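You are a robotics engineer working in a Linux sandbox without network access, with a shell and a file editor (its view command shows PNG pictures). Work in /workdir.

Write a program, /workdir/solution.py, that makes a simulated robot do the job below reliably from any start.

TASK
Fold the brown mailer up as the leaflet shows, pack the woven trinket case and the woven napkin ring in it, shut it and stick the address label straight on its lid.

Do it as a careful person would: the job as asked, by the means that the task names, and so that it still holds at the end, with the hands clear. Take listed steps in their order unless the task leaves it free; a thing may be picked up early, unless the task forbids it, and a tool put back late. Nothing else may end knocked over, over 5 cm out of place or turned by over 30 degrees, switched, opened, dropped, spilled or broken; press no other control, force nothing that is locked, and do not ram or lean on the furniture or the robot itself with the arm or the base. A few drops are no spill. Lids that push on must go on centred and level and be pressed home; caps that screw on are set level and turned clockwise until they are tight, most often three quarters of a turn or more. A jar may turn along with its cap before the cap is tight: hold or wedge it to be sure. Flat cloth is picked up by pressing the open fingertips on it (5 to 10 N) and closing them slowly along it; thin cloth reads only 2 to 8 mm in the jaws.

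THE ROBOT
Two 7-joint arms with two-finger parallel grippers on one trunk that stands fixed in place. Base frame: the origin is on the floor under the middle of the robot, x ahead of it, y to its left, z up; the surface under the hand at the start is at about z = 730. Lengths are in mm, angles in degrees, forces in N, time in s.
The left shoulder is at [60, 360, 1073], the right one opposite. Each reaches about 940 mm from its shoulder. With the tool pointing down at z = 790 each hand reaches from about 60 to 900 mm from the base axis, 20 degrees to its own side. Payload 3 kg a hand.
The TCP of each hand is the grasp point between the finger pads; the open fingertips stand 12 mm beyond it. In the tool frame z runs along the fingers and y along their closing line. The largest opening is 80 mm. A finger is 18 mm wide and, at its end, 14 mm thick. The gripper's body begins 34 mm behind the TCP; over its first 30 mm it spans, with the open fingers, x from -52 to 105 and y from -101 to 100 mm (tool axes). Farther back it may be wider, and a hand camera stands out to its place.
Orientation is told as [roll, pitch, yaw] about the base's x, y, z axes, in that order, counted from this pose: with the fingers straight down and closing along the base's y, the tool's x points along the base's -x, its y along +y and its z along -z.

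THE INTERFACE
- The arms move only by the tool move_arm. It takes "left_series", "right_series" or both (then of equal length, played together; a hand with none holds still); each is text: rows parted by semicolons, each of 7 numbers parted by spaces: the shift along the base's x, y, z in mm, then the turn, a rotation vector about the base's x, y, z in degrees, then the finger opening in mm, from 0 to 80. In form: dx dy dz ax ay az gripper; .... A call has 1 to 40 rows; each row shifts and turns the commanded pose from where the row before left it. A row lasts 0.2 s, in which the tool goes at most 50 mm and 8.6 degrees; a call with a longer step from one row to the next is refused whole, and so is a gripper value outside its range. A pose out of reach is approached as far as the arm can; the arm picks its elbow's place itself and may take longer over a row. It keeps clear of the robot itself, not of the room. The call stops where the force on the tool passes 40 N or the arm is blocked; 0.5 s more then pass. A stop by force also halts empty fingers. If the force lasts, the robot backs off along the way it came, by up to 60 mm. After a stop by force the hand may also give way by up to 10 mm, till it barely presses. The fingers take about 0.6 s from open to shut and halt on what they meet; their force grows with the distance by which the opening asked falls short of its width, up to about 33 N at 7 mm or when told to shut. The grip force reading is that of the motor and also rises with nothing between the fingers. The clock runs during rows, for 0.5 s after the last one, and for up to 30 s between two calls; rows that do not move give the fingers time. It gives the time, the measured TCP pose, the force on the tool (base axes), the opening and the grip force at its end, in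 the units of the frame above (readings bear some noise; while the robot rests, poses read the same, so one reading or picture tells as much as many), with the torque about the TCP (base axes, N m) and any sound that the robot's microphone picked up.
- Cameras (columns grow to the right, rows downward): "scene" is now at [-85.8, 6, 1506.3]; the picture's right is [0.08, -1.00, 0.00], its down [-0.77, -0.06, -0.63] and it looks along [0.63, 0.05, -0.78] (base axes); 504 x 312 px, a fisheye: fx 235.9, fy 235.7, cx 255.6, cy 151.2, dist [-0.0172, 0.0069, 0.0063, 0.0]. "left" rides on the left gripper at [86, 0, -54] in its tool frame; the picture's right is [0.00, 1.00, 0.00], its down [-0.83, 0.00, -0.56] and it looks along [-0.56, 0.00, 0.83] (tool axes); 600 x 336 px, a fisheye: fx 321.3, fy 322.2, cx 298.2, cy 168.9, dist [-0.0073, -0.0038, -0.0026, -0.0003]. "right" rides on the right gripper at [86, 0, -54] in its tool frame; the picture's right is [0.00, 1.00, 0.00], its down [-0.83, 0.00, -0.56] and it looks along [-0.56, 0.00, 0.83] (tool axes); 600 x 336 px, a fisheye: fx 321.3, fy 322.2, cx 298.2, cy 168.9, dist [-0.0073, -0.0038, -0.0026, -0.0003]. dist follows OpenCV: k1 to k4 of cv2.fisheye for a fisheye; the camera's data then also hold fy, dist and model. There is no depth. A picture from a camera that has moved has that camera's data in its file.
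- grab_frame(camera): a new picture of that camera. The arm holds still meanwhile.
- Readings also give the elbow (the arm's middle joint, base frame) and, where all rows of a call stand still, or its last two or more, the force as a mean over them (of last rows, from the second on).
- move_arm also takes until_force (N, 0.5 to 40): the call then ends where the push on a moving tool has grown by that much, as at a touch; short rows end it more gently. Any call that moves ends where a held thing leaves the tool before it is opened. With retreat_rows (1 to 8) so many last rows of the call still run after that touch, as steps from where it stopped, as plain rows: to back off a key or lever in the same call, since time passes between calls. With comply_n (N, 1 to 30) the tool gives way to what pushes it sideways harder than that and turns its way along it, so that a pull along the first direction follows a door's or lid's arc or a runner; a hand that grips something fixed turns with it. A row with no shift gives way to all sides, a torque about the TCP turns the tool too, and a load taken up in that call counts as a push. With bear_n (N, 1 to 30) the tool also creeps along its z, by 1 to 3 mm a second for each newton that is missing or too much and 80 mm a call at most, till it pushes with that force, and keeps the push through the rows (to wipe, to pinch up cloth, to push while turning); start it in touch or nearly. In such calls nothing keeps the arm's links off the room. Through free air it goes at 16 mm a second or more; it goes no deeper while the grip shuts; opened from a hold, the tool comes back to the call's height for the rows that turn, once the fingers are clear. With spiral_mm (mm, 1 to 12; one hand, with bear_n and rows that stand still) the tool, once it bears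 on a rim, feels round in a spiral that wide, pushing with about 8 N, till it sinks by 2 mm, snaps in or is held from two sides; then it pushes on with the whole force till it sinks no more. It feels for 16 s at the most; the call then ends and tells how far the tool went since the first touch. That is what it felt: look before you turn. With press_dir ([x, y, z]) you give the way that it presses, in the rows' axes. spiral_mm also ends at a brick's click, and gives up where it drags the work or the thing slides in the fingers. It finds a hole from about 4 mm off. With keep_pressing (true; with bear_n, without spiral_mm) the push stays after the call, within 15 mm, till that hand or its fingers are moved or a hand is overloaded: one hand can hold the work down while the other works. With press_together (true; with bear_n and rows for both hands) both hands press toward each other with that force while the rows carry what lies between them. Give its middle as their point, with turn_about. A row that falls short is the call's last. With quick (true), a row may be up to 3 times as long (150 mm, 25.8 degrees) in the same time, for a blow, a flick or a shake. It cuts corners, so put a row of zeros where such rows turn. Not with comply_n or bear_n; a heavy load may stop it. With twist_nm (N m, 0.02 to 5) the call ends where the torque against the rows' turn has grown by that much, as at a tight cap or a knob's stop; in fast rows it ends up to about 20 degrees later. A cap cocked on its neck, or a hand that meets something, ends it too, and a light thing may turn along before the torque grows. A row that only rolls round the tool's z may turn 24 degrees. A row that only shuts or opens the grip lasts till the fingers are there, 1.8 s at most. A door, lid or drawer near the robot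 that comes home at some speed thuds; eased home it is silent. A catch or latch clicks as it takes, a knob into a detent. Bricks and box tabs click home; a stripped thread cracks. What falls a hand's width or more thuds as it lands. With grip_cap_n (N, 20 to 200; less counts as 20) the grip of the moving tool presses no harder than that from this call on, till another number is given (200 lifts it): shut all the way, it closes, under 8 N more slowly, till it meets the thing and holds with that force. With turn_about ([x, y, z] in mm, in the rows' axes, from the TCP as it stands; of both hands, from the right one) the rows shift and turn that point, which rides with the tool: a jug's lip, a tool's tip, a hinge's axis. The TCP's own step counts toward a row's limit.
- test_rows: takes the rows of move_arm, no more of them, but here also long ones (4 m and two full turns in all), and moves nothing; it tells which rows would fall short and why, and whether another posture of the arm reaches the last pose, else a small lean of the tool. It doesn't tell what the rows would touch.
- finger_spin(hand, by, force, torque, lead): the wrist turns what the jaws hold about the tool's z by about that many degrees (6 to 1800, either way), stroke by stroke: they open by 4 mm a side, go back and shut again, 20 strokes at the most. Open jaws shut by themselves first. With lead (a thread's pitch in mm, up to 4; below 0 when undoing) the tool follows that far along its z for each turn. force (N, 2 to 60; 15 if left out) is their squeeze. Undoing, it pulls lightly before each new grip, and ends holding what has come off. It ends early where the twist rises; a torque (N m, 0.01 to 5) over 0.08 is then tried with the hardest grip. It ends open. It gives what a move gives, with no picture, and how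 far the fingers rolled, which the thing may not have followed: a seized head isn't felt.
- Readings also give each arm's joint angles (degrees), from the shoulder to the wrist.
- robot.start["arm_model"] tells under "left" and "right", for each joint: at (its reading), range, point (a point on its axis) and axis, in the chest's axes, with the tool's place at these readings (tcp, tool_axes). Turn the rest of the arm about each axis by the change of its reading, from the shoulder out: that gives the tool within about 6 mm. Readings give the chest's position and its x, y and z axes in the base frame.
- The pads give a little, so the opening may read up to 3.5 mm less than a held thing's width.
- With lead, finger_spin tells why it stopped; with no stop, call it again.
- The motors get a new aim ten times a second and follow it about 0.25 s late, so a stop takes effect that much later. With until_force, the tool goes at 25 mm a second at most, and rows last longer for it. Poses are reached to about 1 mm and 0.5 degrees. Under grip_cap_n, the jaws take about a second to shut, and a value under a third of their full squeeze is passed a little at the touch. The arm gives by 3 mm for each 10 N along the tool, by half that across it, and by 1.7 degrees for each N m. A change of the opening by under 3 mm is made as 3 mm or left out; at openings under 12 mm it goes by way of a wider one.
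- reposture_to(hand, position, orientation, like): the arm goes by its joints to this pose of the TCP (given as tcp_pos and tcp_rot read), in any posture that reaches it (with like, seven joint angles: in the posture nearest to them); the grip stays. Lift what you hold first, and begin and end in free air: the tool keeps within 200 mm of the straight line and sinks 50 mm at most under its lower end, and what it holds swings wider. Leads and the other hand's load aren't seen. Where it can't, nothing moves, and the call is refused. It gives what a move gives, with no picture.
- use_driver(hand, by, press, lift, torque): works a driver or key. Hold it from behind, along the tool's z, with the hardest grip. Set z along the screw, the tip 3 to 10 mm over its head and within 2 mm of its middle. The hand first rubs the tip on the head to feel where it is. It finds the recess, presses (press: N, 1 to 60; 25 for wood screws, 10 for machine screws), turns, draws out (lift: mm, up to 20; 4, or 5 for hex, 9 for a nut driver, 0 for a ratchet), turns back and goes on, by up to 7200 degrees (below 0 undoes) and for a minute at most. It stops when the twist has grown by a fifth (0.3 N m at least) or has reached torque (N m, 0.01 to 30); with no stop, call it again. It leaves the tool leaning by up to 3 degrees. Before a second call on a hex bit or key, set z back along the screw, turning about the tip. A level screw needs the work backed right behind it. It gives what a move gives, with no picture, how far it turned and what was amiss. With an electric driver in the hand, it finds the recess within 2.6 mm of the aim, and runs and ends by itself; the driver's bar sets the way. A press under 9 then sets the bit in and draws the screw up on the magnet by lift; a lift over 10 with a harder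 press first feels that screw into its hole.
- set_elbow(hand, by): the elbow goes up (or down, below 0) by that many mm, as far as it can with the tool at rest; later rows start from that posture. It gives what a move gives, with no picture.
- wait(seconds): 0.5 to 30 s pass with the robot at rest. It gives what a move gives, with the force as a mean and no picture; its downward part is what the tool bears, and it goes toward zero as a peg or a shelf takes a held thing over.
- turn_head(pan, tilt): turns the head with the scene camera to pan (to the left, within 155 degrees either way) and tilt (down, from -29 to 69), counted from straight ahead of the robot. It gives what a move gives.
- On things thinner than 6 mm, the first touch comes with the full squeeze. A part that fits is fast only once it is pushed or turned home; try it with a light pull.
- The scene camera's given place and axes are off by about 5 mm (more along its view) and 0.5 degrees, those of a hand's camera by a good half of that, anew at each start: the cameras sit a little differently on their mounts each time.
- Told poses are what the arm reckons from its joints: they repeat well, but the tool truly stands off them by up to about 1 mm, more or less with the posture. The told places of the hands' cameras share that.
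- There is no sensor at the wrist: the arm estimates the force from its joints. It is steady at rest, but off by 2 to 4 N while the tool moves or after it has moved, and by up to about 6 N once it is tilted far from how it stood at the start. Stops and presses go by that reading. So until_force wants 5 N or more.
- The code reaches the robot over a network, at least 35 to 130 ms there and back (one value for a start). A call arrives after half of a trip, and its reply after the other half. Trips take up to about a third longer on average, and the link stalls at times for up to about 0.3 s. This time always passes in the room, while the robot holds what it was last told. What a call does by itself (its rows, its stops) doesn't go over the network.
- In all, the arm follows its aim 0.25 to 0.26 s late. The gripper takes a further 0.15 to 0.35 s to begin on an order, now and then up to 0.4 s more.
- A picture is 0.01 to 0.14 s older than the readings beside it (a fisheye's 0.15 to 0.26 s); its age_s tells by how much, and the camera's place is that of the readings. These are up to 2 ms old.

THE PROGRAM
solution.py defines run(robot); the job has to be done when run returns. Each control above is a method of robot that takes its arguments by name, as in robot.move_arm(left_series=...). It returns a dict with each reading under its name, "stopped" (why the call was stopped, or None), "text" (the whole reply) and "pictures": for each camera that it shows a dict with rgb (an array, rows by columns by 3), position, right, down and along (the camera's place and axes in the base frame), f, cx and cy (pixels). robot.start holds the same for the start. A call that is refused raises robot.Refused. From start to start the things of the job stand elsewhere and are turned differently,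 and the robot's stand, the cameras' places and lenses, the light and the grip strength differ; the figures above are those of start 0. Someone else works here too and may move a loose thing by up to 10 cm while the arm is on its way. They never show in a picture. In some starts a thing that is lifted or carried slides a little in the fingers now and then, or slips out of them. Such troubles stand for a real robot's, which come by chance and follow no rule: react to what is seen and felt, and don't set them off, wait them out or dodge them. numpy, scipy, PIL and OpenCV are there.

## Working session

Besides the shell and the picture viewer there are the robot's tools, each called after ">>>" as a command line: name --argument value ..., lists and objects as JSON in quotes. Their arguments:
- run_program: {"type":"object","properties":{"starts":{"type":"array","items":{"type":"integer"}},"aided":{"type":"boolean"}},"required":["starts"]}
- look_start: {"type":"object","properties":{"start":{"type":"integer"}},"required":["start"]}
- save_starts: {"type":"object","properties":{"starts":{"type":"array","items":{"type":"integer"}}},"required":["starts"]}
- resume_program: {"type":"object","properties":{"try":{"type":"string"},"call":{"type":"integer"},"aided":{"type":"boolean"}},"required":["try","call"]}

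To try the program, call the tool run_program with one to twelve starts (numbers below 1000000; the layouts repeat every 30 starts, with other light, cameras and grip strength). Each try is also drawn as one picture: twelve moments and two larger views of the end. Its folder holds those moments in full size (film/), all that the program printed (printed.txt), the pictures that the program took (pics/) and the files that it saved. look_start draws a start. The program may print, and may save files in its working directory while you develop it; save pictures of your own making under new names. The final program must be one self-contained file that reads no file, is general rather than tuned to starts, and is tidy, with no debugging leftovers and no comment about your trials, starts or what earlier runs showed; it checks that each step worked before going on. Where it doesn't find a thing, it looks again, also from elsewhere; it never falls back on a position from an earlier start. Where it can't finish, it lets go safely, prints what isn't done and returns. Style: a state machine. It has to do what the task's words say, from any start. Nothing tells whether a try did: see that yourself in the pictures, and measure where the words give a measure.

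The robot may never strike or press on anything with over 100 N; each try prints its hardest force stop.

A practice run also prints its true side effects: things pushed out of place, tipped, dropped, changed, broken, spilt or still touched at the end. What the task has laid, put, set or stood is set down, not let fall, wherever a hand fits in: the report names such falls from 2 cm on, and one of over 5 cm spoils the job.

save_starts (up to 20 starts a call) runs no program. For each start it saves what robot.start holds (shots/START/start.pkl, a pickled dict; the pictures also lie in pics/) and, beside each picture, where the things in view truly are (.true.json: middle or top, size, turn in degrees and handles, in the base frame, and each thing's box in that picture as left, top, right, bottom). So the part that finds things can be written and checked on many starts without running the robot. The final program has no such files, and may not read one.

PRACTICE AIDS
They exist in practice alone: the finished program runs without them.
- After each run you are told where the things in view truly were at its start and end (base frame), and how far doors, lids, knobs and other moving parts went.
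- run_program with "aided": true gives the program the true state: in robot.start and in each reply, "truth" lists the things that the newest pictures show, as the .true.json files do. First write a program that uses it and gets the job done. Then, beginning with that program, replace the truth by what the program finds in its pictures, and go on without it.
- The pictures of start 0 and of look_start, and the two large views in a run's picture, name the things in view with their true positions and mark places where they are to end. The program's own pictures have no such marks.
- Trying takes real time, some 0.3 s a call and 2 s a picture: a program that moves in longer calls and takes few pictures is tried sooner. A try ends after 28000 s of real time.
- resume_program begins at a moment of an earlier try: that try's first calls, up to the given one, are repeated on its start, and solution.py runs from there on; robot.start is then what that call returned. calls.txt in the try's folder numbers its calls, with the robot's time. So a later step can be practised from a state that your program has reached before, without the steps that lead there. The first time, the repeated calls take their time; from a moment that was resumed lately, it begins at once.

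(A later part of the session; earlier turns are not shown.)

```bash
cd /workdir/fin && wc -l p*.py && cat mk && cat p1.py p3.py
```

```text
  177 p1.py
  269 p2.py
  287 p3.py
  297 p4.py
  202 p5.py
  565 p6.py
   31 probe1.py
   30 probe2.py
 1858 total
#!/bin/bash
# mk [STOP] [STRICT] [RESUME]
cd /workdir/fin; cat p1.py p2.py p3.py p4.py p5.py p6.py > full.py
if [ "$1" == final ]; then grep -v "# DEV" full.py > ../solution.py; else
(cat full.py dev.py; echo "STOP='${1:-}'; STRICT=${2:-1}; RESUME='${3:+/workdir/runs/$3}'") > ../solution.py; fi
python3 -m pyflakes full.py 2>/dev/null; python3 -c "import ast;ast.parse(open('../solution.py').read())"
"""Fold the mailer, pack the trinket case and the napkin ring, shut it and label it.

Places are mostly told in the mailer's own frame: the origin lies on the table under the
middle of its floor, u runs to its right, v toward its lid and w upward. Units are mm,
degrees and N. A side is +1 for the mailer's right and -1 for its left.
"""
import contextlib
import itertools
import math
import re
from collections import Counter, namedtuple

import cv2
import numpy as np
from scipy import ndimage, optimize
from scipy.spatial.transform import Rotation

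LEFT, RIGHT = "left", "right"
HAND = {-1: LEFT, 1: RIGHT}
TABLE = 730.0
SQUARE = -90.0          # yaw of a frame whose v points straight away from the robot
U, V, W = np.eye(3)


class Trouble(Exception):
    """A step did not work out."""


# ---------------------------------------------------------------- geometry

def vec(*values):
    return np.array(values, float)


def sin(degrees):
    return math.sin(math.radians(degrees))


def cos(degrees):
    return math.cos(math.radians(degrees))


def wrap(degrees):
    return (degrees + 180) % 360 - 180


def rot(axis, degrees):
    axis = np.asarray(axis, float)
    return Rotation.from_rotvec(axis / np.linalg.norm(axis) * degrees, degrees=True).as_matrix()


def grid(*axes):
    return np.array(list(itertools.product(*axes)), float)


class Frame:
    """A place and a turn on the table top."""

    def __init__(self, x, y, yaw):
        self.x, self.y, self.yaw = float(x), float(y), wrap(float(yaw))
        self.origin = vec(x, y, TABLE)
        self.axes = np.array([[cos(yaw), -sin(yaw), 0], [sin(yaw), cos(yaw), 0], [0, 0, 1]])

    def to_base(self, points):
        return np.asarray(points, float) @ self.axes.T + self.origin

    def to_local(self, points):
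        return (np.asarray(points, float) - self.origin) @ self.axes

    def moved(self, du=0.0, dv=0.0, turn=0.0):
        return Frame(*self.to_base((du, dv, 0))[:2], self.yaw + turn)

    def offset(self, other):
        """The other frame's shift (u, v) and turn as seen from this one."""
        return vec(*self.to_local(other.origin)[:2], wrap(other.yaw - self.yaw))

    def near(self, other, distance, turn):
        offset = self.offset(other)
        return np.hypot(*offset[:2]) <= distance and abs(offset[2]) <= turn


ROOM = Frame(0, 0, SQUARE)


# ---------------------------------------------------------------- shapes

def rectangle(u0, u1, v0, v1):
    return [(u0, v0), (u1, v0), (u1, v1), (u0, v1)]


def along_outline(corners, spacing):
    """Points along a closed outline, and the outline's direction at each."""
    corners = np.asarray(corners, float)
    points, directions = [], []
    for a, b in zip(corners, np.roll(corners, -1, 0)):
        length = np.linalg.norm(b - a)
        count = max(1, round(length / spacing))
        points += [a + (b - a) * (i + 0.5) / count for i in range(count)]
        directions += [(b - a) / length] * count
    return np.array(points), np.array(directions)


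class Shape:
    """Flat faces that make up a thing; only the edges of the firm ones are measured."""

    def __init__(self, firm, loose=()):
        self.faces = []
        for face in [*firm, *loose]:
            face = np.asarray(face, float)
            steps = np.linspace(0, 1, 4, endpoint=False)[None, :, None]
            rim = face[:, None] + (np.roll(face, -1, 0) - face)[:, None] * steps
            self.faces.append(rim.reshape(-1, 3))
        outlines = [along_outline(face, 5) for face in firm]
        self.points, self.directions = (np.vstack(part) for part in zip(*outlines))


def card(outline, place=lambda points: points):
    """The two faces of a panel of card, from its outline in the flat blank."""
    return [place(np.array([(u, v, w) for u, v in outline], float)) for w in (0, CARD)]


def hinged(point, axis, degrees):
    return lambda points: (points - point) @ rot(axis, degrees).T + point


def block(u, v, w0, w1):
    bottom, top = ([(*corner, w) for corner in rectangle(-u, u, -v, v)] for w in (w0, w1))
    return [bottom, top] + [[bottom[i - 1], bottom[i], top[i], top[i - 1]] for i in range(4)]


def both_sides(outline):
    return [[(side * u, v) for u, v in outline] for side in (1, -1)]


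CARD = 2.8
WALL = 57.0
FRONT_HINGE, BACK_HINGE = vec(0, -51.5, 1.4), vec(0, 51.5, 1.4)
FRONT_EDGE = -108.5
SIDE_HINGE = 93.3
LID_V, LID_W, LID_DEPTH = 53.5, 58.4, 99.7
NOOK = vec(137.5, 53, 0)    # the inner corner between an ear and a side flap
EAR = [(90, 54), (137.5, 54), (137.5, 92), (112, 106.5), (90, 107)]
FLAP = [(93.3, -53), (150.3, -53), (150.3, -49), (212.7, -46), (212.7, 46), (150.3, 49),
        (150.3, 53), (93.3, 53)]
WING = [(82, 110), (100, 120), (110, 128), (120, 140), (129, 154), (129, 184), (82, 201)]
TUCK = [(-77, 208.2), (77, 208.2), (77, 238), (71, 252), (57, 258), (-57, 258), (-71, 252),
        (-77, 238)]
FLOOR = [rectangle(-93.3, 93.3, -51.5, 51.5)]
LID = [rectangle(-82, 82, 108.5, 208.2), TUCK, *both_sides(WING)]
BACK = [rectangle(-90, 90, 51.5, 108.5), *both_sides(EAR)]
FRONT = [[(u, -v) for u, v in outline] for outline in BACK]


def cards(outlines, place=lambda points: points):
    return [face for outline in outlines for face in card(outline, place)]


BLANK = Shape(cards(FLOOR + both_sides(FLAP) + FRONT + BACK + LID))
UPRIGHT_LID = cards(LID, hinged(BACK_HINGE, U, 90))
RAISED = {side: Shape(cards([flap]), block(90, 53, 0, 59) + UPRIGHT_LID)
          for side, flap in zip((1, -1), both_sides(FLAP))}
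TRAY = Shape(block(94.7, 52.9, 0, 59), UPRIGHT_LID)
PARCEL = Shape(block(94.7, 52.9, 0, 59))

LABEL_W = 75.0              # the label's height on its feeder
LABEL, STUCK_LABEL = (Shape([[(u, v, w) for u, v in rectangle(-30, 30, -40, 40)]])
                      for w in (LABEL_W, 59))
MAILER_BLOCK = vec(-130, -55, -1), vec(130, 90, 210)
FEEDER = vec(-60, -40, -1), vec(60, 102, 77)    # its corners in the label's frame

# The case is taken across, the ring by its wall: grip is the TCP's distance from the middle,
# opening and held tell the jaws' width before and in the grip, spot is u in the mailer.
Thing = namedtuple("Thing", "name colour radius height grip opening held spot")
CASE = Thing("trinket case", "red", 28.0, 22.0, 0, 72, (48, 60), -26)
RING = Thing("napkin ring", "green", 25.5, 21.0, 22, 22, (2, 11), 45)
THINGS = (CASE, RING)


# ---------------------------------------------------------------- moving

TIP = 12.3                  # the fingertips lie this far beyond the TCP
LOW_EDGE = vec(-9, 0, TIP)  # the fingertips' edge on the side away from the camera
TOOL_DOWN = np.diag([-1.0, 1.0, -1.0])
HIGH = 240.0                # the TCP passes over everything at this height

Pose = namedtuple("Pose", "at axes gap", defaults=(None, None, None))   # None keeps what was
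Leg = namedtuple("Leg", "poses step turn", defaults=(45, 8))            # mm and degrees a row
STILL = Pose()


def upright(camera=0, lean=0, toward=0):
    """Tool axes with the fingers down; camera and toward (of the lean) are angles from u."""
    x = vec(cos(camera), sin(camera), 0)
    return rot((-sin(toward), cos(toward), 0), lean) @ np.column_stack([x, np.cross(x, W), -W])


def pose(point, axes, gap=None, part=(0, 0, TIP)):
    """The pose that brings a part of the hand (in tool axes) to a point."""
    return Pose(vec(*point) - axes @ vec(*part), axes, gap)


def shifted(start, *shift):
    return start._replace(at=start.at + shift)


def sided(side, right):
    """A pose of the right hand as it is, or its mirror image for the left hand."""
    flip = vec(side, 1, 1)
    return Pose(None if right.at is None else right.at * flip,
                None if right.axes is None else right.axes * flip[:, None] * (1, side, 1),
                right.gap)


def placed(frame, local):
    """A pose within a frame, told in the base frame."""
    return Pose(None if local.at is None else frame.to_base(local.at),
                None if local.axes is None else frame.axes @ local.axes, local.gap)


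def gaps_early(poses):
    """The fingers follow late, so each pose asks for the next one's opening."""
    return [this._replace(gap=after.gap) for this, after in zip(poses, poses[1:] + poses[-1:])]


def dwell(seconds):
    return Leg([STILL] * round(seconds / 0.2))


def turn_between(axes, other):
    return Rotation.from_matrix(other @ axes.T).as_rotvec(degrees=True)


def in_rows(start, leg):
    """The poses of a leg, filled in so that no step from one to the next is too long."""
    rows = []
    for goal in leg.poses:
        goal = Pose(*(old if new is None else new for old, new in zip(start, goal)))
        shift, turn = goal.at - start.at, turn_between(start.axes, goal.axes)
        steps = max(np.linalg.norm(shift) / leg.step, np.linalg.norm(turn) / leg.turn)
        count = max(1, math.ceil(steps - 1e-6))
        for share in np.arange(1, count + 1) / count:
            turned = Rotation.from_rotvec(turn * share, degrees=True).as_matrix()
            rows.append(Pose(start.at + shift * share, turned @ start.axes, goal.gap))
        start = goal
    return rows


def as_text(start, rows):
    steps = [(*(row.at - before.at), *turn_between(before.axes, row.axes), row.gap)
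             for before, row in zip([start] + rows, rows)]
    return "; ".join(" ".join(f"{value:.3f}" for value in step) for step in steps)


def solve_joints(model, goal, seed):
    """Joint angles like seed for a pose in the chest's frame, and their room to the joints' ends."""
    low, high = np.transpose(model["range"])

    def miss(angles):
        at, axes = vec(*model["tcp"]), np.transpose(model["tool_axes"])
        for i in reversed(range(7)):
            turn = rot(model["axis"][i], angles[i] - model["at"][i])
            at, axes = turn @ (at - model["point"][i]) + model["point"][i], turn @ axes
        cramp = 4 * np.exp(-np.minimum(angles - low, high - angles) / 12)
        return [*(at - goal.at), *5 * turn_between(axes, goal.axes),
                (angles[2] - seed[2]) / 20, *cramp]

    found = optimize.least_squares(miss, np.clip(seed, low + 1, high - 1), bounds=(low, high),
                                   ftol=1e-3, max_nfev=80)
    room = np.minimum(found.x - low, high - found.x).min()
    return found.x, room - np.linalg.norm(found.fun[:6])


class Arms:
    """Moves the hands through poses that are told in self.frame."""

    def __init__(self, robot):
        self.robot = robot
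        self.readings = dict(robot.start)
        self.frame = ROOM
        self.clicks = 0
        self.aim = {side: Pose(gap=80) for side in HAND}
        self.resync(*HAND)

    def call(self, control, **arguments):
        try:
            reply = getattr(self.robot, control)(**arguments)
        except self.robot.Refused as refusal:
            raise Trouble(f"{control} was refused: {refusal}") from refusal
        self.readings.update(reply)
        self.clicks += len(re.findall("heard:.*click", reply["text"]))
        return reply

    def reading(self, side, name):
        return np.array(self.readings[f"{HAND[side]}_{name}"], float)

    def gap(self, side):
        return float(self.reading(side, "finger_gap"))

    def measured(self, side):
        turn = Rotation.from_euler("xyz", self.reading(side, "tcp_rot"), degrees=True)
        return Pose(self.reading(side, "tcp_pos"), turn.as_matrix() @ TOOL_DOWN, self.gap(side))

    def resync(self, *sides):
        """Take the measured poses for the commanded ones."""
        for side in sides:
            self.aim[side] = self.measured(side)._replace(gap=self.aim[side].gap)

    def aimed(self, side):
        at, axes, gap = self.aim[side]
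        return Pose(self.frame.to_local(at), self.frame.axes.T @ axes, gap)

    def point(self, side, part=(0, 0, TIP)):
        """Where a part of the hand is measured to be."""
        at, axes, _ = self.measured(side)
        return self.frame.to_local(at + axes @ part)

    def _rows(self, side, leg):
        poses = [placed(self.frame, local) for local in leg.poses]
        return in_rows(self.aim[side], leg._replace(poses=poses))

    def move(self, legs, **options):
        """Play a leg for each side given, together. Tells whether a touch ended it."""
        paths = {side: self._rows(side, leg) for side, leg in legs.items()}
        while any(paths.values()):
            count = min(40, max(map(len, paths.values())))
            series = {}
            for side, path in paths.items():
                path += [(path or [self.aim[side]])[-1]] * (count - len(path))
                series[f"{HAND[side]}_series"] = as_text(self.aim[side], path[:count])
                self.aim[side] = path[count - 1]
            reply = self.call("move_arm", **series, **options)
            stopped = reply["stopped"] or ""
            missed = re.search(r"out of reach.*short by ([\d.]+) mm and ([\d.]+)", reply["text"])
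            if stopped or missed:
                self.resync(*paths)
            if "as was asked" in stopped or ("until_force" in options and "force" in stopped):
                return True
            if "left the tool" in stopped:
                count = int(re.search(r"stopped in row (\d+)", reply["text"]).group(1)) - 1
            elif stopped or (missed and max(map(float, missed.groups())) > 4):
                raise Trouble(stopped or missed.group(0))
            paths = {side: in_rows(self.aim[side], Leg(path[count:], 49, 8.5))
                     for side, path in paths.items()}
        return False

    def go(self, side, *poses, step=45, **options):
        return self.move({side: Leg(poses, step)}, **options)

    def shift(self, side, *shift, step=45):
        self.go(side, shifted(self.aimed(side), *shift), step=step)

    def play(self, side, legs, **options):
        """Play the legs of a motion that is written for the right hand."""
        for leg in legs:
            poses = [sided(side, right) for right in leg.poses]
            self.move({side: leg._replace(poses=poses)}, **options)

    def feel_down(self, side, height, step=4):
        """Lower the fingertips toward a height. Gives theirs if they touch on the way."""
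        goal = shifted(self.aimed(side), 0, 0, height - self.point(side)[2])
        return self.point(side)[2] if self.go(side, goal, step=step, until_force=7) else None

    def skim(self, legs):
        """Play legs just over the table, minding the fingertips' height as they go.

        Ends early where a finger rides up on something. Gives the index of the last poses.
        """
        lifts, count = dict.fromkeys(legs, 0.0), len(legs[1].poses)
        for first in range(0, count, 2):
            parts = {side: leg.poses[first:first + 2] for side, leg in legs.items()}
            touched = self.move({side: Leg([shifted(each, 0, 0, lifts[side]) for each in part], 12)
                                 for side, part in parts.items()}, until_force=15)
            heights = {side: self.point(side, LOW_EDGE)[2] for side in legs}
            print("   skim", vec(*heights.values()), vec(*lifts.values()), touched)  # DEV
            if touched and min(heights.values()) > 0.9:
                raise Trouble("a hand met something")
            if first > 2 and max(heights.values()) > CARD - 0.2:
                break
            for side, part in parts.items():
                lifts[side] += 0.6 * ((part[-1].at + part[-1].axes @ LOW_EDGE)[2] - heights[side])
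        return min(first + 1, count - 1)

    def bear(self, side, force, seconds, **options):
        """Press along the fingers. Leave the press by let_up."""
        self.move({side: dwell(seconds)}, bear_n=force, **options)
        self.resync(side)

    def let_up(self, side, *shift):
        self.shift(side, *shift, step=8)
        self.resync(side)

    def reaches(self, side, legs):
        """Whether the arm could play a motion from where it stands."""
        rows = self._rows(side, Leg([sided(side, right) for leg in legs for right in leg.poses]))
        rows = rows[::-math.ceil(len(rows) / 40)][::-1]
        reply = self.call("test_rows", **{f"{HAND[side]}_series": as_text(self.aim[side], rows)})
        return "fall short" not in reply["text"]

    def route(self, side, goal, height=HIGH):
        """Poses up to a height, across and down. The wrist turns by way of its middle."""
        start = self.aimed(side)
        height = max(height, goal.at[2])
        first = vec(*start.at[:2], max(height, start.at[2]))
        last = vec(*goal.at[:2], height)
        middle = self.frame.axes.T @ ROOM.axes @ sided(side, Pose(axes=upright())).axes
        turns = [turn_between(middle, axes) for axes in (start.axes, goal.axes)]
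        across = [Pose(first + (last - first) * share,
                       Rotation.from_rotvec(turns[0] + (turns[1] - turns[0]) * share,
                                            degrees=True).as_matrix() @ middle, goal.gap)
                  for share in (0.5, 1)]
        return [Pose(first), *across, goal]

    def travel(self, goals, height=HIGH, twist=10):
        """Take hands to their goals; two that move together swing apart on the way."""
        routes = {side: self.route(side, goal, height) for side, goal in goals.items()}
        bow = 0 if len(routes) < 2 else (420 - routes[1][1].at[0] + routes[-1][1].at[0]) / 2
        if bow > 60:
            self.move({side: Leg([route.pop(0), shifted(route.pop(0), side * bow, 0, 0)])
                       for side, route in routes.items()})
        self.move({side: Leg(route) for side, route in routes.items()})
        for side in goals:
            self.untwist(side, twist)

    def joints_for(self, side, local, seed):
        at, axes, _ = placed(self.frame, local)
        chest = np.array(self.readings["chest axes"])
        goal = Pose(chest @ (at - self.readings["chest position"]), chest @ axes)
        return solve_joints(self.robot.start["arm_model"][HAND[side]], goal, seed)

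    def reposture(self, side, local, angles):
        at, axes, _ = placed(self.frame, local)
        turn = Rotation.from_matrix(axes @ TOOL_DOWN).as_euler("xyz", degrees=True)
        self.call("reposture_to", hand=HAND[side], position=at.tolist(),
                  orientation=turn.tolist(), like=angles.tolist())
        self.resync(side)

    def untwist(self, side, twist, stride=50):
        """Undo what the joints have drifted; twist swings the elbow outward.

        The hand strays on the way, the less the shorter the joints' strides are.
        """
        now, here = self.reading(side, "joint angles"), self.aimed(side)
        seed = vec(now[0] + now[2] - twist, 15, twist, 135, 0, 40, now[4] + now[6])
        goal, room = self.joints_for(side, here, seed)
        steps = math.ceil((abs(goal - now).max() - 12) / stride) if room > 0 else 0
        with contextlib.suppress(Trouble):
            for angles in np.linspace(now, goal, steps + 1)[1:]:
                self.reposture(side, here, angles)

    def limber(self, side, legs):
        """In free air, swing the elbow to where the arm can play a motion."""
        for twist in (0, -20, 20, -35, 0):
            self.untwist(side, twist)
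            if self.reaches(side, legs):
                break

    def rest(self, *sides):
        """Take hands out of the way."""
        frame, self.frame = self.frame, ROOM
        try:
            self.travel({side: sided(side, Pose(vec(440, 520, 290), upright(), 80))
                         for side in sides})
        finally:
            self.frame = frame
```

```bash
cd /workdir/fin && cat p4.py p5.py
```

```text
# ---------------------------------------------------------------- motions
# Written for the right hand in the mailer's frame; the left hand plays their mirror images.

LIFT_U = 68.0               # where along its length the front wall is lifted
LIFT_REACH = 160.4          # from the back hinge to the front edge
PIN_AXES = upright(72, 26, 50)
TUCK_HINGE = vec(10, LID_V, 158)
WING_AXES = rot(W, 3) @ upright(0, 58)
LABEL_SPOT = vec(25, 3.7)
ASIDE = pose((260, 20, 190), upright(0, 15))
OVER_TRAY = Pose(vec(0, -20, 240), upright(-90), 80)
OVER_PARCEL = Pose(vec(0, -30, 200), upright(-90), 80)
OVER_LABEL = Pose(vec(60, 0, 215), upright(), 40)
OVER_FLAP = pose((200, -10, 180), upright(0, -8), 80)

# Pointing away from the robot takes a posture with the wrist turned over.
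PEELING_POSTURES = vec(-15, 15, 25, 150, -130, 45, 55), vec(-100, 75, 55, 148, -140, 12, -45)
LAYING_POSTURE = vec(15, 45, 40, 118, -110, 58, 42)


def nook_pose(frame, corner, stance, slack, height):
    """Shut fingertips in an inner corner of the blank, told in the room's frame.

    stance is the camera's way and a lean away from it; leaning, only one edge comes down.
    """
    camera, lean = stance
    half_width = 3 if lean else 9
    turned = frame.axes.T @ ROOM.axes @ upright(camera)
    half_size = half_width * abs(turned[:, 0]) + 14 * abs(turned[:, 1])
    point = frame.to_base(vec(*corner, 0) * (NOOK + half_size + slack) + height * W)
    low_edge = ROOM.to_local(point) - half_width * upright(camera)[:, 0]
    return pose(low_edge, upright(camera, -lean, camera), 0, LOW_EDGE)


def pin_pose(height):
    """A corner of the shut fingertips over the back wall, to pin it to the table."""
    return pose((40, 101, CARD + height), PIN_AXES, 0, (9, 0, TIP))


def raised(angle):
    return vec(0, -cos(angle), sin(angle))


def lift_pose(angle, reach, roll):
    """The near finger against the front edge while the floor swings about the back hinge."""
    axes = upright(0, np.interp(angle, (20, 75), (-8, 8)))
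    edge = BACK_HINGE + LIFT_U * U + reach * raised(angle)
    return pose(edge, rot(U, roll) @ axes, 80, vec(0, 40, TIP) + 0.78 * roll * axes[2])


def swing_pose(angle, roll, depth=27, gap=0):
    """The front wall in the jaws, with the floor at an angle and the wall at roll from plumb."""
    hinge = BACK_HINGE + LIFT_U * U + 103 * raised(angle)
    return pose(hinge + depth * raised(90 - roll), rot(U, roll) @ upright(0, 10), gap)


def stand_floor_up(roll):
    angles = (0, 2, 4, 6, 9, 12, 16, 20, *range(25, 76, 5))
    return [Leg([lift_pose(angle, 158 if angle <= 30 else 159, roll) for angle in angles]),
            Leg([swing_pose(90, 0, gap=80)], 10, 5),
            Leg([Pose(gap=0)])]


def crease_walls(bend):
    """Bend the back crease well over, then lower the floor with the front wall kept plumb."""
    return [Leg([swing_pose(angle, 90 - angle, 26) for angle in np.linspace(95, bend, 11)]),
            dwell(6),
            Leg([*(swing_pose(angle, 90 - angle) for angle in np.linspace(bend - 3, 95, 10)),
                 swing_pose(90, 0, 29), swing_pose(82, 8, 30), swing_pose(77, 13),
                 *(swing_pose(angle, angle / 5.5, 25.5) for angle in range(70, -1, -5))])]


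def hold_pose(u, w, gap=None, tip=4):
    """The jaws astride the front wall, which they tip outward to make way for the ears."""
    roll = rot(U, tip)
    return Pose(FRONT_HINGE + roll @ (u, 0, w - 1.4), roll @ upright(0, 10), gap)


def take_front_wall(depth, gap, tip):
    return [Leg([hold_pose(130, 120, gap, tip), hold_pose(80, 95, gap, tip)]),
            Leg([hold_pose(70, depth, gap, tip)], 20),
            Leg([Pose(gap=0)])]


def fold_back_ear():
    """Sweep the ear in with the far finger, then push it well past square and hold it."""
    def sweep(angle, radius=33):
        axes = upright(np.interp(angle, (0, 50, 100), (0, -28, -45)), 36,
                       np.interp(angle, (25, 100), (0, -20)))
        point = (90 + radius * cos(angle), 57.7 - radius * sin(angle), 27)
        return pose(point, axes, 36, (0, -25, TIP))

    def poke(u, v, w=27):
        return pose((u, v, w), upright(-80, 12, -50), 0)

    start = sweep(-30, 42)
    return [Leg([shifted(start, 60, 0, 90), shifted(start, 45, 0, 10)]),
            Leg([start, sweep(-15, 36), *map(sweep, range(0, 91, 15)), sweep(100)], 10),
            Leg([sweep(70), sweep(40), shifted(sweep(40), 45, 0, 10), poke(165, 20, 32)]),
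            Leg([poke(140, 20), poke(105, 18)], 12),
            Leg([poke(88, 22), poke(80, 28), poke(75, 34), poke(73, 39)], 6),
            dwell(6),
            Leg([poke(85, 24), poke(105, 18), poke(150, 18), poke(160, 0, 70)], 20)]


def fold_front_ear():
    def finger(u, v, w=26):
        return pose((u, v, w), upright(0, 20), 80, (0, -47, TIP))

    def sweep(angle):
        return finger(90 + 32 * cos(angle), -51.5 + 32 * sin(angle))

    return [Leg([finger(135, -70, 100), finger(128, -82, 70), finger(124, -82)]),
            Leg([*map(sweep, range(-40, 121, 20)), sweep(127), sweep(134)], 10),
            dwell(5),
            Leg([sweep(100), sweep(80), sweep(60), finger(135, -25, 30)], 15),
            Leg([finger(160, -25, 110)])]


def straighten_back_wall():
    """With the jaws astride the tuck flap, swing the back wall and lid past plumb."""
    def astride(angle, radius, u=50):
        point = BACK_HINGE + (u, radius * cos(angle), radius * sin(angle))
        return pose(point, rot(U, (angle - 90) * 0.6) @ upright(), 76)

    return [Leg([astride(80, 200, 190), astride(72, 235, 150), astride(68, 235)]),
            Leg([astride(68, 174)], 25),
            Leg([astride(angle, 174) for angle in (80, 90, 98, 105)]),
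            Leg([astride(85, 174), astride(82, 235), astride(82, 235, 190)])]


def wedge_pose(u, w):
    """The upper edge of the shut fingertips, in line with the side flap."""
    return pose((u, -15, w), upright(0, 25), 0, LOW_EDGE)


def raise_flap():
    arc = ((10, 104), (20, 100), (35, 97), (50, 95), (65, 95), (78, 95), (86, 95))
    return [Leg([wedge_pose(SIDE_HINGE + r * cos(a), 1.4 + r * sin(a)) for a, r in arc], 10),
            Leg([wedge_pose(170, 105), wedge_pose(220, 120)])]


def roll_flap_over():
    """Stand the outer wall up and roll the inner wall over the ears, with the inner finger."""
    def finger(u, w, gap=50):
        return pose((u, -10, w), upright(-90), gap, (0, gap / 2, TIP))

    return [Leg([finger(235, 110), finger(230, 50), finger(205, 50)]),
            Leg([finger(180, 55), finger(160, 70), finger(138, 86), finger(115, 95)], 10),
            Leg([finger(95, 98), finger(75, 92)], 8),
            Leg([finger(60, 80, 70), finger(52, 64, 70)], 8),
            Leg([finger(49, 50, 70), finger(50, 35, 66)], 5),
            Leg([finger(56, 26, 56), finger(66, 22, 38)], 5),
            Leg([finger(76, 20, 22)], 5)]


def clamp_pose(w, gap, u=89.9):
    """The jaws astride a double side wall."""
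    return pose((u, -10, w), upright(-90), gap)


def thing_part(thing):
    """Where a gripped thing's middle is in the tool's axes, level with the fingertips."""
    return vec(0, -thing.grip, TIP)


def grip_pose(thing, point, camera=-90, gap=None):
    return pose(point, upright(camera), gap, thing_part(thing))


def approach_tray(thing, start):
    """A low way for a carried thing to the mailer's left front, and up over its wall."""
    u, v, _ = start.at
    return [Pose(vec(min(u, -250), v, start.at[2])), grip_pose(thing, (-250, -60, 40)),
            grip_pose(thing, (-190, -60, 80))]


def wing_pose(gap, u=58, v=55, w=95):
    """The far finger behind the upright lid, the near one before its wing."""
    return pose((u, v - max(gap, 6) / 2, w), WING_AXES, gap)


def fold_wing():
    def sweep(angle, radius=34):
        point = (82 + radius * cos(angle), LID_V - radius * sin(angle),
                 np.interp(angle, (30, 100), (106, 100)))
        return pose(point, WING_AXES, 40, (0, 27, TIP))

    start = sweep(-32, 40)
    return [Leg([shifted(start, 70, 0, 60)._replace(axes=upright(0, 30)),
                 shifted(start, 50, 0, 10), start]),
            Leg([*map(sweep, range(-15, 106, 15)), sweep(118)], 10),
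            Leg([wing_pose(0)] * 5)]


def leave_wing():
    return [Leg([wing_pose(15, v=58), wing_pose(25, v=62), wing_pose(32, v=62),
                 wing_pose(32, 62, 60), wing_pose(32, 75, 60, 99), wing_pose(32, 110, 60, 105),
                 wing_pose(32, 150, 60, 135)], 15)]


def square_wing():
    """Pull a wing that was long held shut back to square."""
    def hook(u, v, w=108):
        return pose((u, v, w), upright(-45, 45, -45), 50, (0, 25, TIP))

    return [Leg([hook(125, -21, 130), hook(85, -18)]),
            Leg([hook(62, -12), hook(57, 3.5), hook(58, 13.5)], 12),
            Leg([hook(69, 13.5)], 4),
            Leg([hook(67, 1.5), hook(80, -16, 115), hook(160, -26, 150)], 20)]


def lid_pose(angle, roll, gap, depth=0):
    """The far finger on the back of the lid, which is swung forward by angle."""
    point = vec(TUCK_HINGE[0], LID_V, LID_W - depth) + rot(U, angle) @ (0, 1.4, 67.7)
    return pose(point, rot(U, roll) @ upright(), gap, (0, -gap / 2, TIP))


def fold_tuck():
    """Sweep the tuck flap forward and end with it and the lid wedged between the fingers."""
    def finger(angle, radius, roll=0, gap=44, thickness=14):
        point = TUCK_HINGE + rot(U, angle) @ (0, 1.4, radius)
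        return pose(point, rot(U, roll) @ upright(), gap, (0, gap / 2 + thickness, TIP))

    start = finger(-25, 44)
    wedging = ((90, 28, 0, 44), (93, 28, -7, 44), (96, 28, -14, 44), (99, 28, -21, 44),
               (102, 27, -28, 41), (105, 27, -35, 38), (107, 27, -40, 38))
    return [Leg([pose((190, 70, 200), upright(0, 15), 44), shifted(start, 120, 0, 20),
                 shifted(start, 0, 0, 10), start]),
            Leg([finger(angle, 42) for angle in (-10, 0, 10, 20, 30, 45, 60, 75, 90)], 8),
            Leg(gaps_early([finger(*values, 0) for values in wedging])
                + [lid_pose(0, -41, 37)] * 2)]


def lower_lid():
    """Swing the lid down till the tuck flap is inside the front wall, let it go and press."""
    def wedged(angles):
        return [lid_pose(angle, angle - 37, 31) for angle in angles]

    opening = ((31, 31), (27, 35), (23, 38), (18, 42), (14, 46), (10, 50), (6, 54), (3, 58),
               (0, 62), (0, 62))
    return [Leg(gaps_early([lid_pose(0, -41, 37), lid_pose(2, -37, 34), *wedged(range(4, 31, 3))])),
            Leg(wedged((*range(33, 55, 3), *range(56, 69, 2)))),
            Leg(gaps_early([lid_pose(68 + 0.8 * i, *values) for i, values in enumerate(opening)])),
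            Leg([lid_pose(angle, 0, 62, 1) for angle in range(76, 91, 2)]),
            Leg([lid_pose(90, 0, 62, 6)], 2)]


def peel_label(roll, swing):
    """In the label's frame: take its free end by its faces and draw it up off the feeder."""
    def tips(v, w, gap=0):
        return pose((0, v, w), rot(U, roll) @ upright(0, swing), gap)

    return [Leg([tips(20, 190, 40), tips(-40, 100, 40)]),
            Leg([tips(-32, 80, 40), tips(-22, 77, 40)], 10),
            Leg([tips(-22, 77)]),
            Leg([tips(-22, 82), tips(-20, 92), tips(-14, 108)], 4),
            Leg([tips(-5, 125), tips(0, 160)], 8)]


def label_pose(height, swing, chord=60):
    """The label's held end at a height over the lid while its far end touches down."""
    v = LABEL_SPOT[1] + 33 - math.sqrt(chord ** 2 - height ** 2)
    return pose((LABEL_SPOT[0], v, 58 + height), rot(U, 48) @ upright(0, swing), 0)


def lay_label(swing):
    bending = ((40, 60), (33, 59.8), (26, 59.5), (19, 59), (13, 58.4))
    return [Leg([shifted(label_pose(40, swing), 0, 0, 20)]),
            Leg([shifted(label_pose(42, swing), 0, 0, 2)], 8),
            Leg([label_pose(height, swing, chord) for height, chord in bending], 4)]


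def release_label(swing):
    """Open only the upper finger, then draw the lower one out from under the glue."""
    held = label_pose(13, swing, 58.4)
    opening = [Pose(held.at - held.axes[:, 1] * gap / 2, gap=12) for gap in (2, 6, 10, 12, 12)]
    return [Leg(opening),
            Leg([shifted(opening[-1], 0, -6, 1), shifted(opening[-1], 0, -12, 2)], 2),
            Leg([shifted(opening[-1], 0, -30, 4)], 3),
            Leg([shifted(opening[-1], 0, -40, 30)], 30)]


def presser_pose(v, w):
    """The left hand's fingertips over the label's far end."""
    return pose((LABEL_SPOT[0], v, w), upright(90, 22, 90), 16, (9, 0, TIP))


def dab_label():
    """For the left hand: press the label on, spot by spot, from its far end to its near one."""
    def tips(v, w):
        return pose((LABEL_SPOT[0], LABEL_SPOT[1] + v, w), upright(90), 18)

    stations = ((60, 110), (28, 68), (9, 68), (-10, 68))
    return [[tips(*before), tips(v, 68), *(tips(v, w) for w in (64, 61, 58, 56, 56, 56))]
            for before, v in zip(stations, (28, 9, -10, -29))]

# ---------------------------------------------------------------- planning

MIDDLE = 35.0               # v of the point about which the blank sweeps the least room
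NEAREST = 320.0             # the arms work on the front wall well from this x of the floor on
FAR = 415.0                 # beyond this x the arm may not reach to swing the floor over
HAND_BODY = np.vstack([grid((-25, 25), np.linspace(-101, 101, 9), (-34, -95)),
                       grid((-52, 62, 105), (-22, 22), (-50, -95))])


def hand_points(poses):
    """Points on the outside of a hand in each of the poses."""
    def points(gap):
        return np.vstack([HAND_BODY, grid((-9, 9), (-gap / 2 - 16, gap / 2 + 16), [TIP])])

    return np.vstack([at + points(gap) @ axes.T for at, axes, gap in poses])


def swept(legs):
    """Points that either hand passes through in a motion."""
    poses = [each for leg in legs for each in leg.poses]
    points = hand_points(in_rows(poses[0], Leg(poses, 30, 15)))
    return np.vstack([points, points * (-1, 1, 1)])


OUTLINE = np.vstack([BLANK.points[::7], grid((-165, 165), (-85, 85), [0])])
FLAPS = grid(np.linspace(-213, 213, 18), np.linspace(-55, 140, 9), (0, 60))
FOLDING_ROOM = np.vstack([
    *map(swept, (fold_back_ear(), fold_front_ear(), straighten_back_wall(), roll_flap_over(),
                 [Leg([wedge_pose(250, 90), wedge_pose(230, 12)]), *raise_flap()],
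                 fold_wing(), fold_tuck())),
    hand_points([presser_pose(90, 88), presser_pose(36, 58)])])
KEPT_BARE = np.vstack([grid(np.linspace(-215, 215, 19), np.linspace(-130, 225, 15), [0]),
                       FOLDING_ROOM[FOLDING_ROOM[:, 2] < 34]])


def gap_to_block(points, low, high):
    return np.maximum(low - points, points - high).max(-1).min()


def shortfall(have, want):
    return max(0.0, want - have)


def glide(start, goal):
    """Frames that take the blank from start to goal, turning it about its middle."""
    first, last = (frame.moved(0, MIDDLE).origin[:2] for frame in (start, goal))
    turn = wrap(goal.yaw - start.yaw)
    count = math.ceil(max(np.linalg.norm(last - first), abs(turn) * 2.9, 1) / 12)
    return [Frame(*first + (last - first) * share, start.yaw + turn * share).moved(0, -MIDDLE)
            for share in np.linspace(0, 1, count + 1)[1:]]


def passed(frames, points=OUTLINE):
    return np.vstack([frame.to_base(points) for frame in frames])


class Table:
    """What stands where on the table, and where there is room."""

    def __init__(self, edge, left):
        self.edge, self.left = edge, left
        self.leaflet = None
        self.label = None
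        self.things = {}

    def clearance(self, points):
        """How far points keep from the feeder, the leaning leaflet and the robot's stand."""
        x, y, z = points.T
        foot, middle = self.leaflet or (self.edge + 400, y)
        leaflet = 0.8 * (foot + np.minimum(0.73 * (z - TABLE), 170) - x)
        return min(gap_to_block(self.label.to_local(points), *FEEDER),
                   np.maximum(leaflet, abs(y - middle) - 230).min(),
                   np.maximum(x - 175, z - TABLE - 20).min())

    def in_the_way(self, points, margin=8):
        return [thing for thing, place in self.things.items()
                if np.linalg.norm(points[:, :2] - place, axis=1).min() < thing.radius + margin]

    def busy(self, mailer, brink, work):
        """Points that the blank or the hands will pass over."""
        return np.vstack([passed([mailer, *self.way(mailer, brink.moved(0, 40))]),
                          passed(self.way(mailer, brink)),
                          passed([brink, *glide(brink, work)], FLAPS), work.to_base(KEPT_BARE)])

    def at_brink(self, mailer, brink):
        overhang = self.edge - mailer.to_base((-LIFT_U, FRONT_EDGE, 0))[0]
        return 9 <= overhang <= 45 and mailer.x >= NEAREST - 10 and mailer.near(brink, 20, 6)

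    def work_place(self):
        """Where the hands have room to fold the mailer."""
        def cost(frame):
            return (20 * shortfall(self.clearance(frame.to_base(FOLDING_ROOM)), 20)
                    + 0.6 * abs(frame.x - 500) + 0.3 * abs(frame.y)
                    + 30 * len(self.in_the_way(frame.to_base(KEPT_BARE))))

        places = grid(np.arange(max(self.edge + 110, 420), 620, 15), np.arange(-30, 226, 15))
        return min((Frame(x, y, SQUARE) for x, y in places), key=cost)

    def brink_place(self, mailer, work):
        """Where the blank's front edge stands out over the table's, to get a finger under it."""
        def cost(frame):
            points = np.vstack([frame.to_base(OUTLINE), passed([frame, *glide(frame, work)], FLAPS)])
            return (20 * shortfall(self.clearance(points), 20)
                    + 0.2 * abs(frame.y - mailer.y) + 0.2 * abs(frame.y - work.y)
                    + (0.2 if self.edge < FAR else 2) * shortfall(frame.y, 60)
                    + shortfall(math.hypot(frame.x - 114, frame.y - 292), 360)
                    + 30 * len(self.in_the_way(points)))

        x = self.edge - FRONT_EDGE
        x -= np.clip(x - NEAREST, 13, 24)
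        return min((Frame(x, y, SQUARE) for y in range(-60, 61, 15)), key=cost)

    def way(self, start, goal):
        """The blank's way to a goal: straight, or by a spot where it has room to turn."""
        def by(x, y):
            before, after = (Frame(x, y, end.yaw).moved(0, -MIDDLE) for end in (start, goal))
            return glide(start, before) + glide(before, after) + glide(after, goal)

        def cost(frames):
            return len(frames) + 3 * shortfall(self.clearance(passed(frames)), wanted)

        wanted = min(15, self.clearance(start.to_base(OUTLINE)))
        spots = grid(np.arange(130, 270, 30) + self.edge, np.arange(-100, 151, 25))
        return min([glide(start, goal), *(by(*spot) for spot in spots)], key=cost)

    def stroke(self, mailer, brink):
        """The blank's next frames toward the brink, and a corner and a stance for each hand.

        Two fingers in the back corners pull it true; turning takes two opposite corners.
        """
        close = mailer.near(brink, 60, 10)
        frames = (glide if close else self.way)(mailer, brink.moved(0, -3))
        nooks = NOOK * [(-1, 1, 1), (1, 1, 1)]
        pushes = [before.to_local(after.to_base(nooks))[:, 1] - NOOK[1]
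                  for before, after in zip([mailer] + frames, frames)]
        if np.maximum(pushes, 0).sum(0).max() < 3 and abs(mailer.offset(brink)[2]) < 30:
            cost, holds = self.nook_holds([mailer] + frames, (-1, 1), (1, 1))
            if cost < 300 or close:
                return frames, holds
        frames = self.way(mailer, brink.moved(0, 40))
        turn = abs(mailer.offset(brink)[2])
        most = 1 + turn / max(1, math.ceil(turn / 48))
        frames = [frame for frame in frames if abs(mailer.offset(frame)[2]) <= most]
        plans = []
        for parts, corner in itertools.product((1, 2, 3), grid((-1, 1), (-1, 1))):
            part = frames[:math.ceil(len(frames) / parts)]
            cost, holds = self.nook_holds([mailer] + part, corner, -corner)
            plans.append((cost + 45 * parts, part, holds))
        return min(plans, key=lambda plan: plan[0])[1:]

    def nook_holds(self, frames, left, right):
        """What it costs to have the hands in two corners, and how they best stand there."""
        frames = frames[:-1:3] + frames[-1:]
        apart = min((frame.to_base(NOOK * (*left, 0)) - frame.to_base(NOOK * (*right, 0)))[1]
                    for frame in frames)
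        total, holds = 4 * shortfall(apart, 60), {}
        for side, corner in zip((-1, 1), (left, right)):
            outward = 90 - 90 * side
            stances = grid(outward + side * np.arange(-150, 106, 15), (0, 15, 24))
            costs = [self.stance_cost(frames, corner, stance, left[1] != right[1])
                     + abs(stance[0] - outward) / 3 for stance in stances]
            total, holds[side] = total + min(costs), (corner, stances[np.argmin(costs)])
        return total, holds

    def stance_cost(self, frames, corner, stance, turning):
        """A hand needs room; in turning, fingers that lie across the corner slip off its ear."""
        poses = [nook_pose(frame, corner, stance, 12, 1) for frame in frames]
        room = self.clearance(ROOM.to_base(hand_points(poses)))
        closing = [ROOM.axes @ poses[0].axes[:, 1] @ frame.axes for frame in frames]
        across = max(-u * v * corner[0] * corner[1] for u, v, _ in closing) if turning else 0
        inward = max((-(ROOM.axes @ upright(stance[0])[:, 0] @ frame.axes)[:2] * corner).max()
                     for frame in frames)
        return (10 * shortfall(room, 22) + 800 * shortfall(0.25, across)
                + stance[1] * (2 + 20 * shortfall(0.35, inward)))

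    def hand_room(self, thing, place, camera, obstacles=()):
        """How much room the left hand has to grip a thing, with its camera that way."""
        tips = grip_pose(thing, (0, 0, 10), camera, thing.opening)
        points = Frame(*place, SQUARE).to_base(hand_points([tips]))
        low = points[points[:, 2] < TABLE + 30, :2]
        return min([self.clearance(points)]
                   + [np.linalg.norm(low - at, axis=1).min() - other.radius
                      for other, at in self.things.items() if other != thing]
                   + [gap_to_block(frame.to_local(points), *block) for frame, block in obstacles])

    def grip_camera(self, thing, obstacles):
        def cost(camera):
            room = self.hand_room(thing, self.things[thing], camera, obstacles)
            return 10 * shortfall(room, 15) + abs(camera + 90) / 3

        return min(range(-210, -59, 15), key=cost)

    def parking_place(self, thing, busy):
        """The nearest spot on the table that is well clear of the busy points."""
        def cost(place):
            apart = np.linalg.norm(busy[:, :2] - place, axis=1).min() - thing.radius
            return (20 * shortfall(apart, 25) + 0.2 * np.linalg.norm(place - self.things[thing])
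                    + 20 * shortfall(self.hand_room(thing, place, -90), 25))

        return min(grid(np.arange(max(self.edge + 60, 360), 740, 20),
                        np.arange(200, self.left - 69, 20)), key=cost)
```

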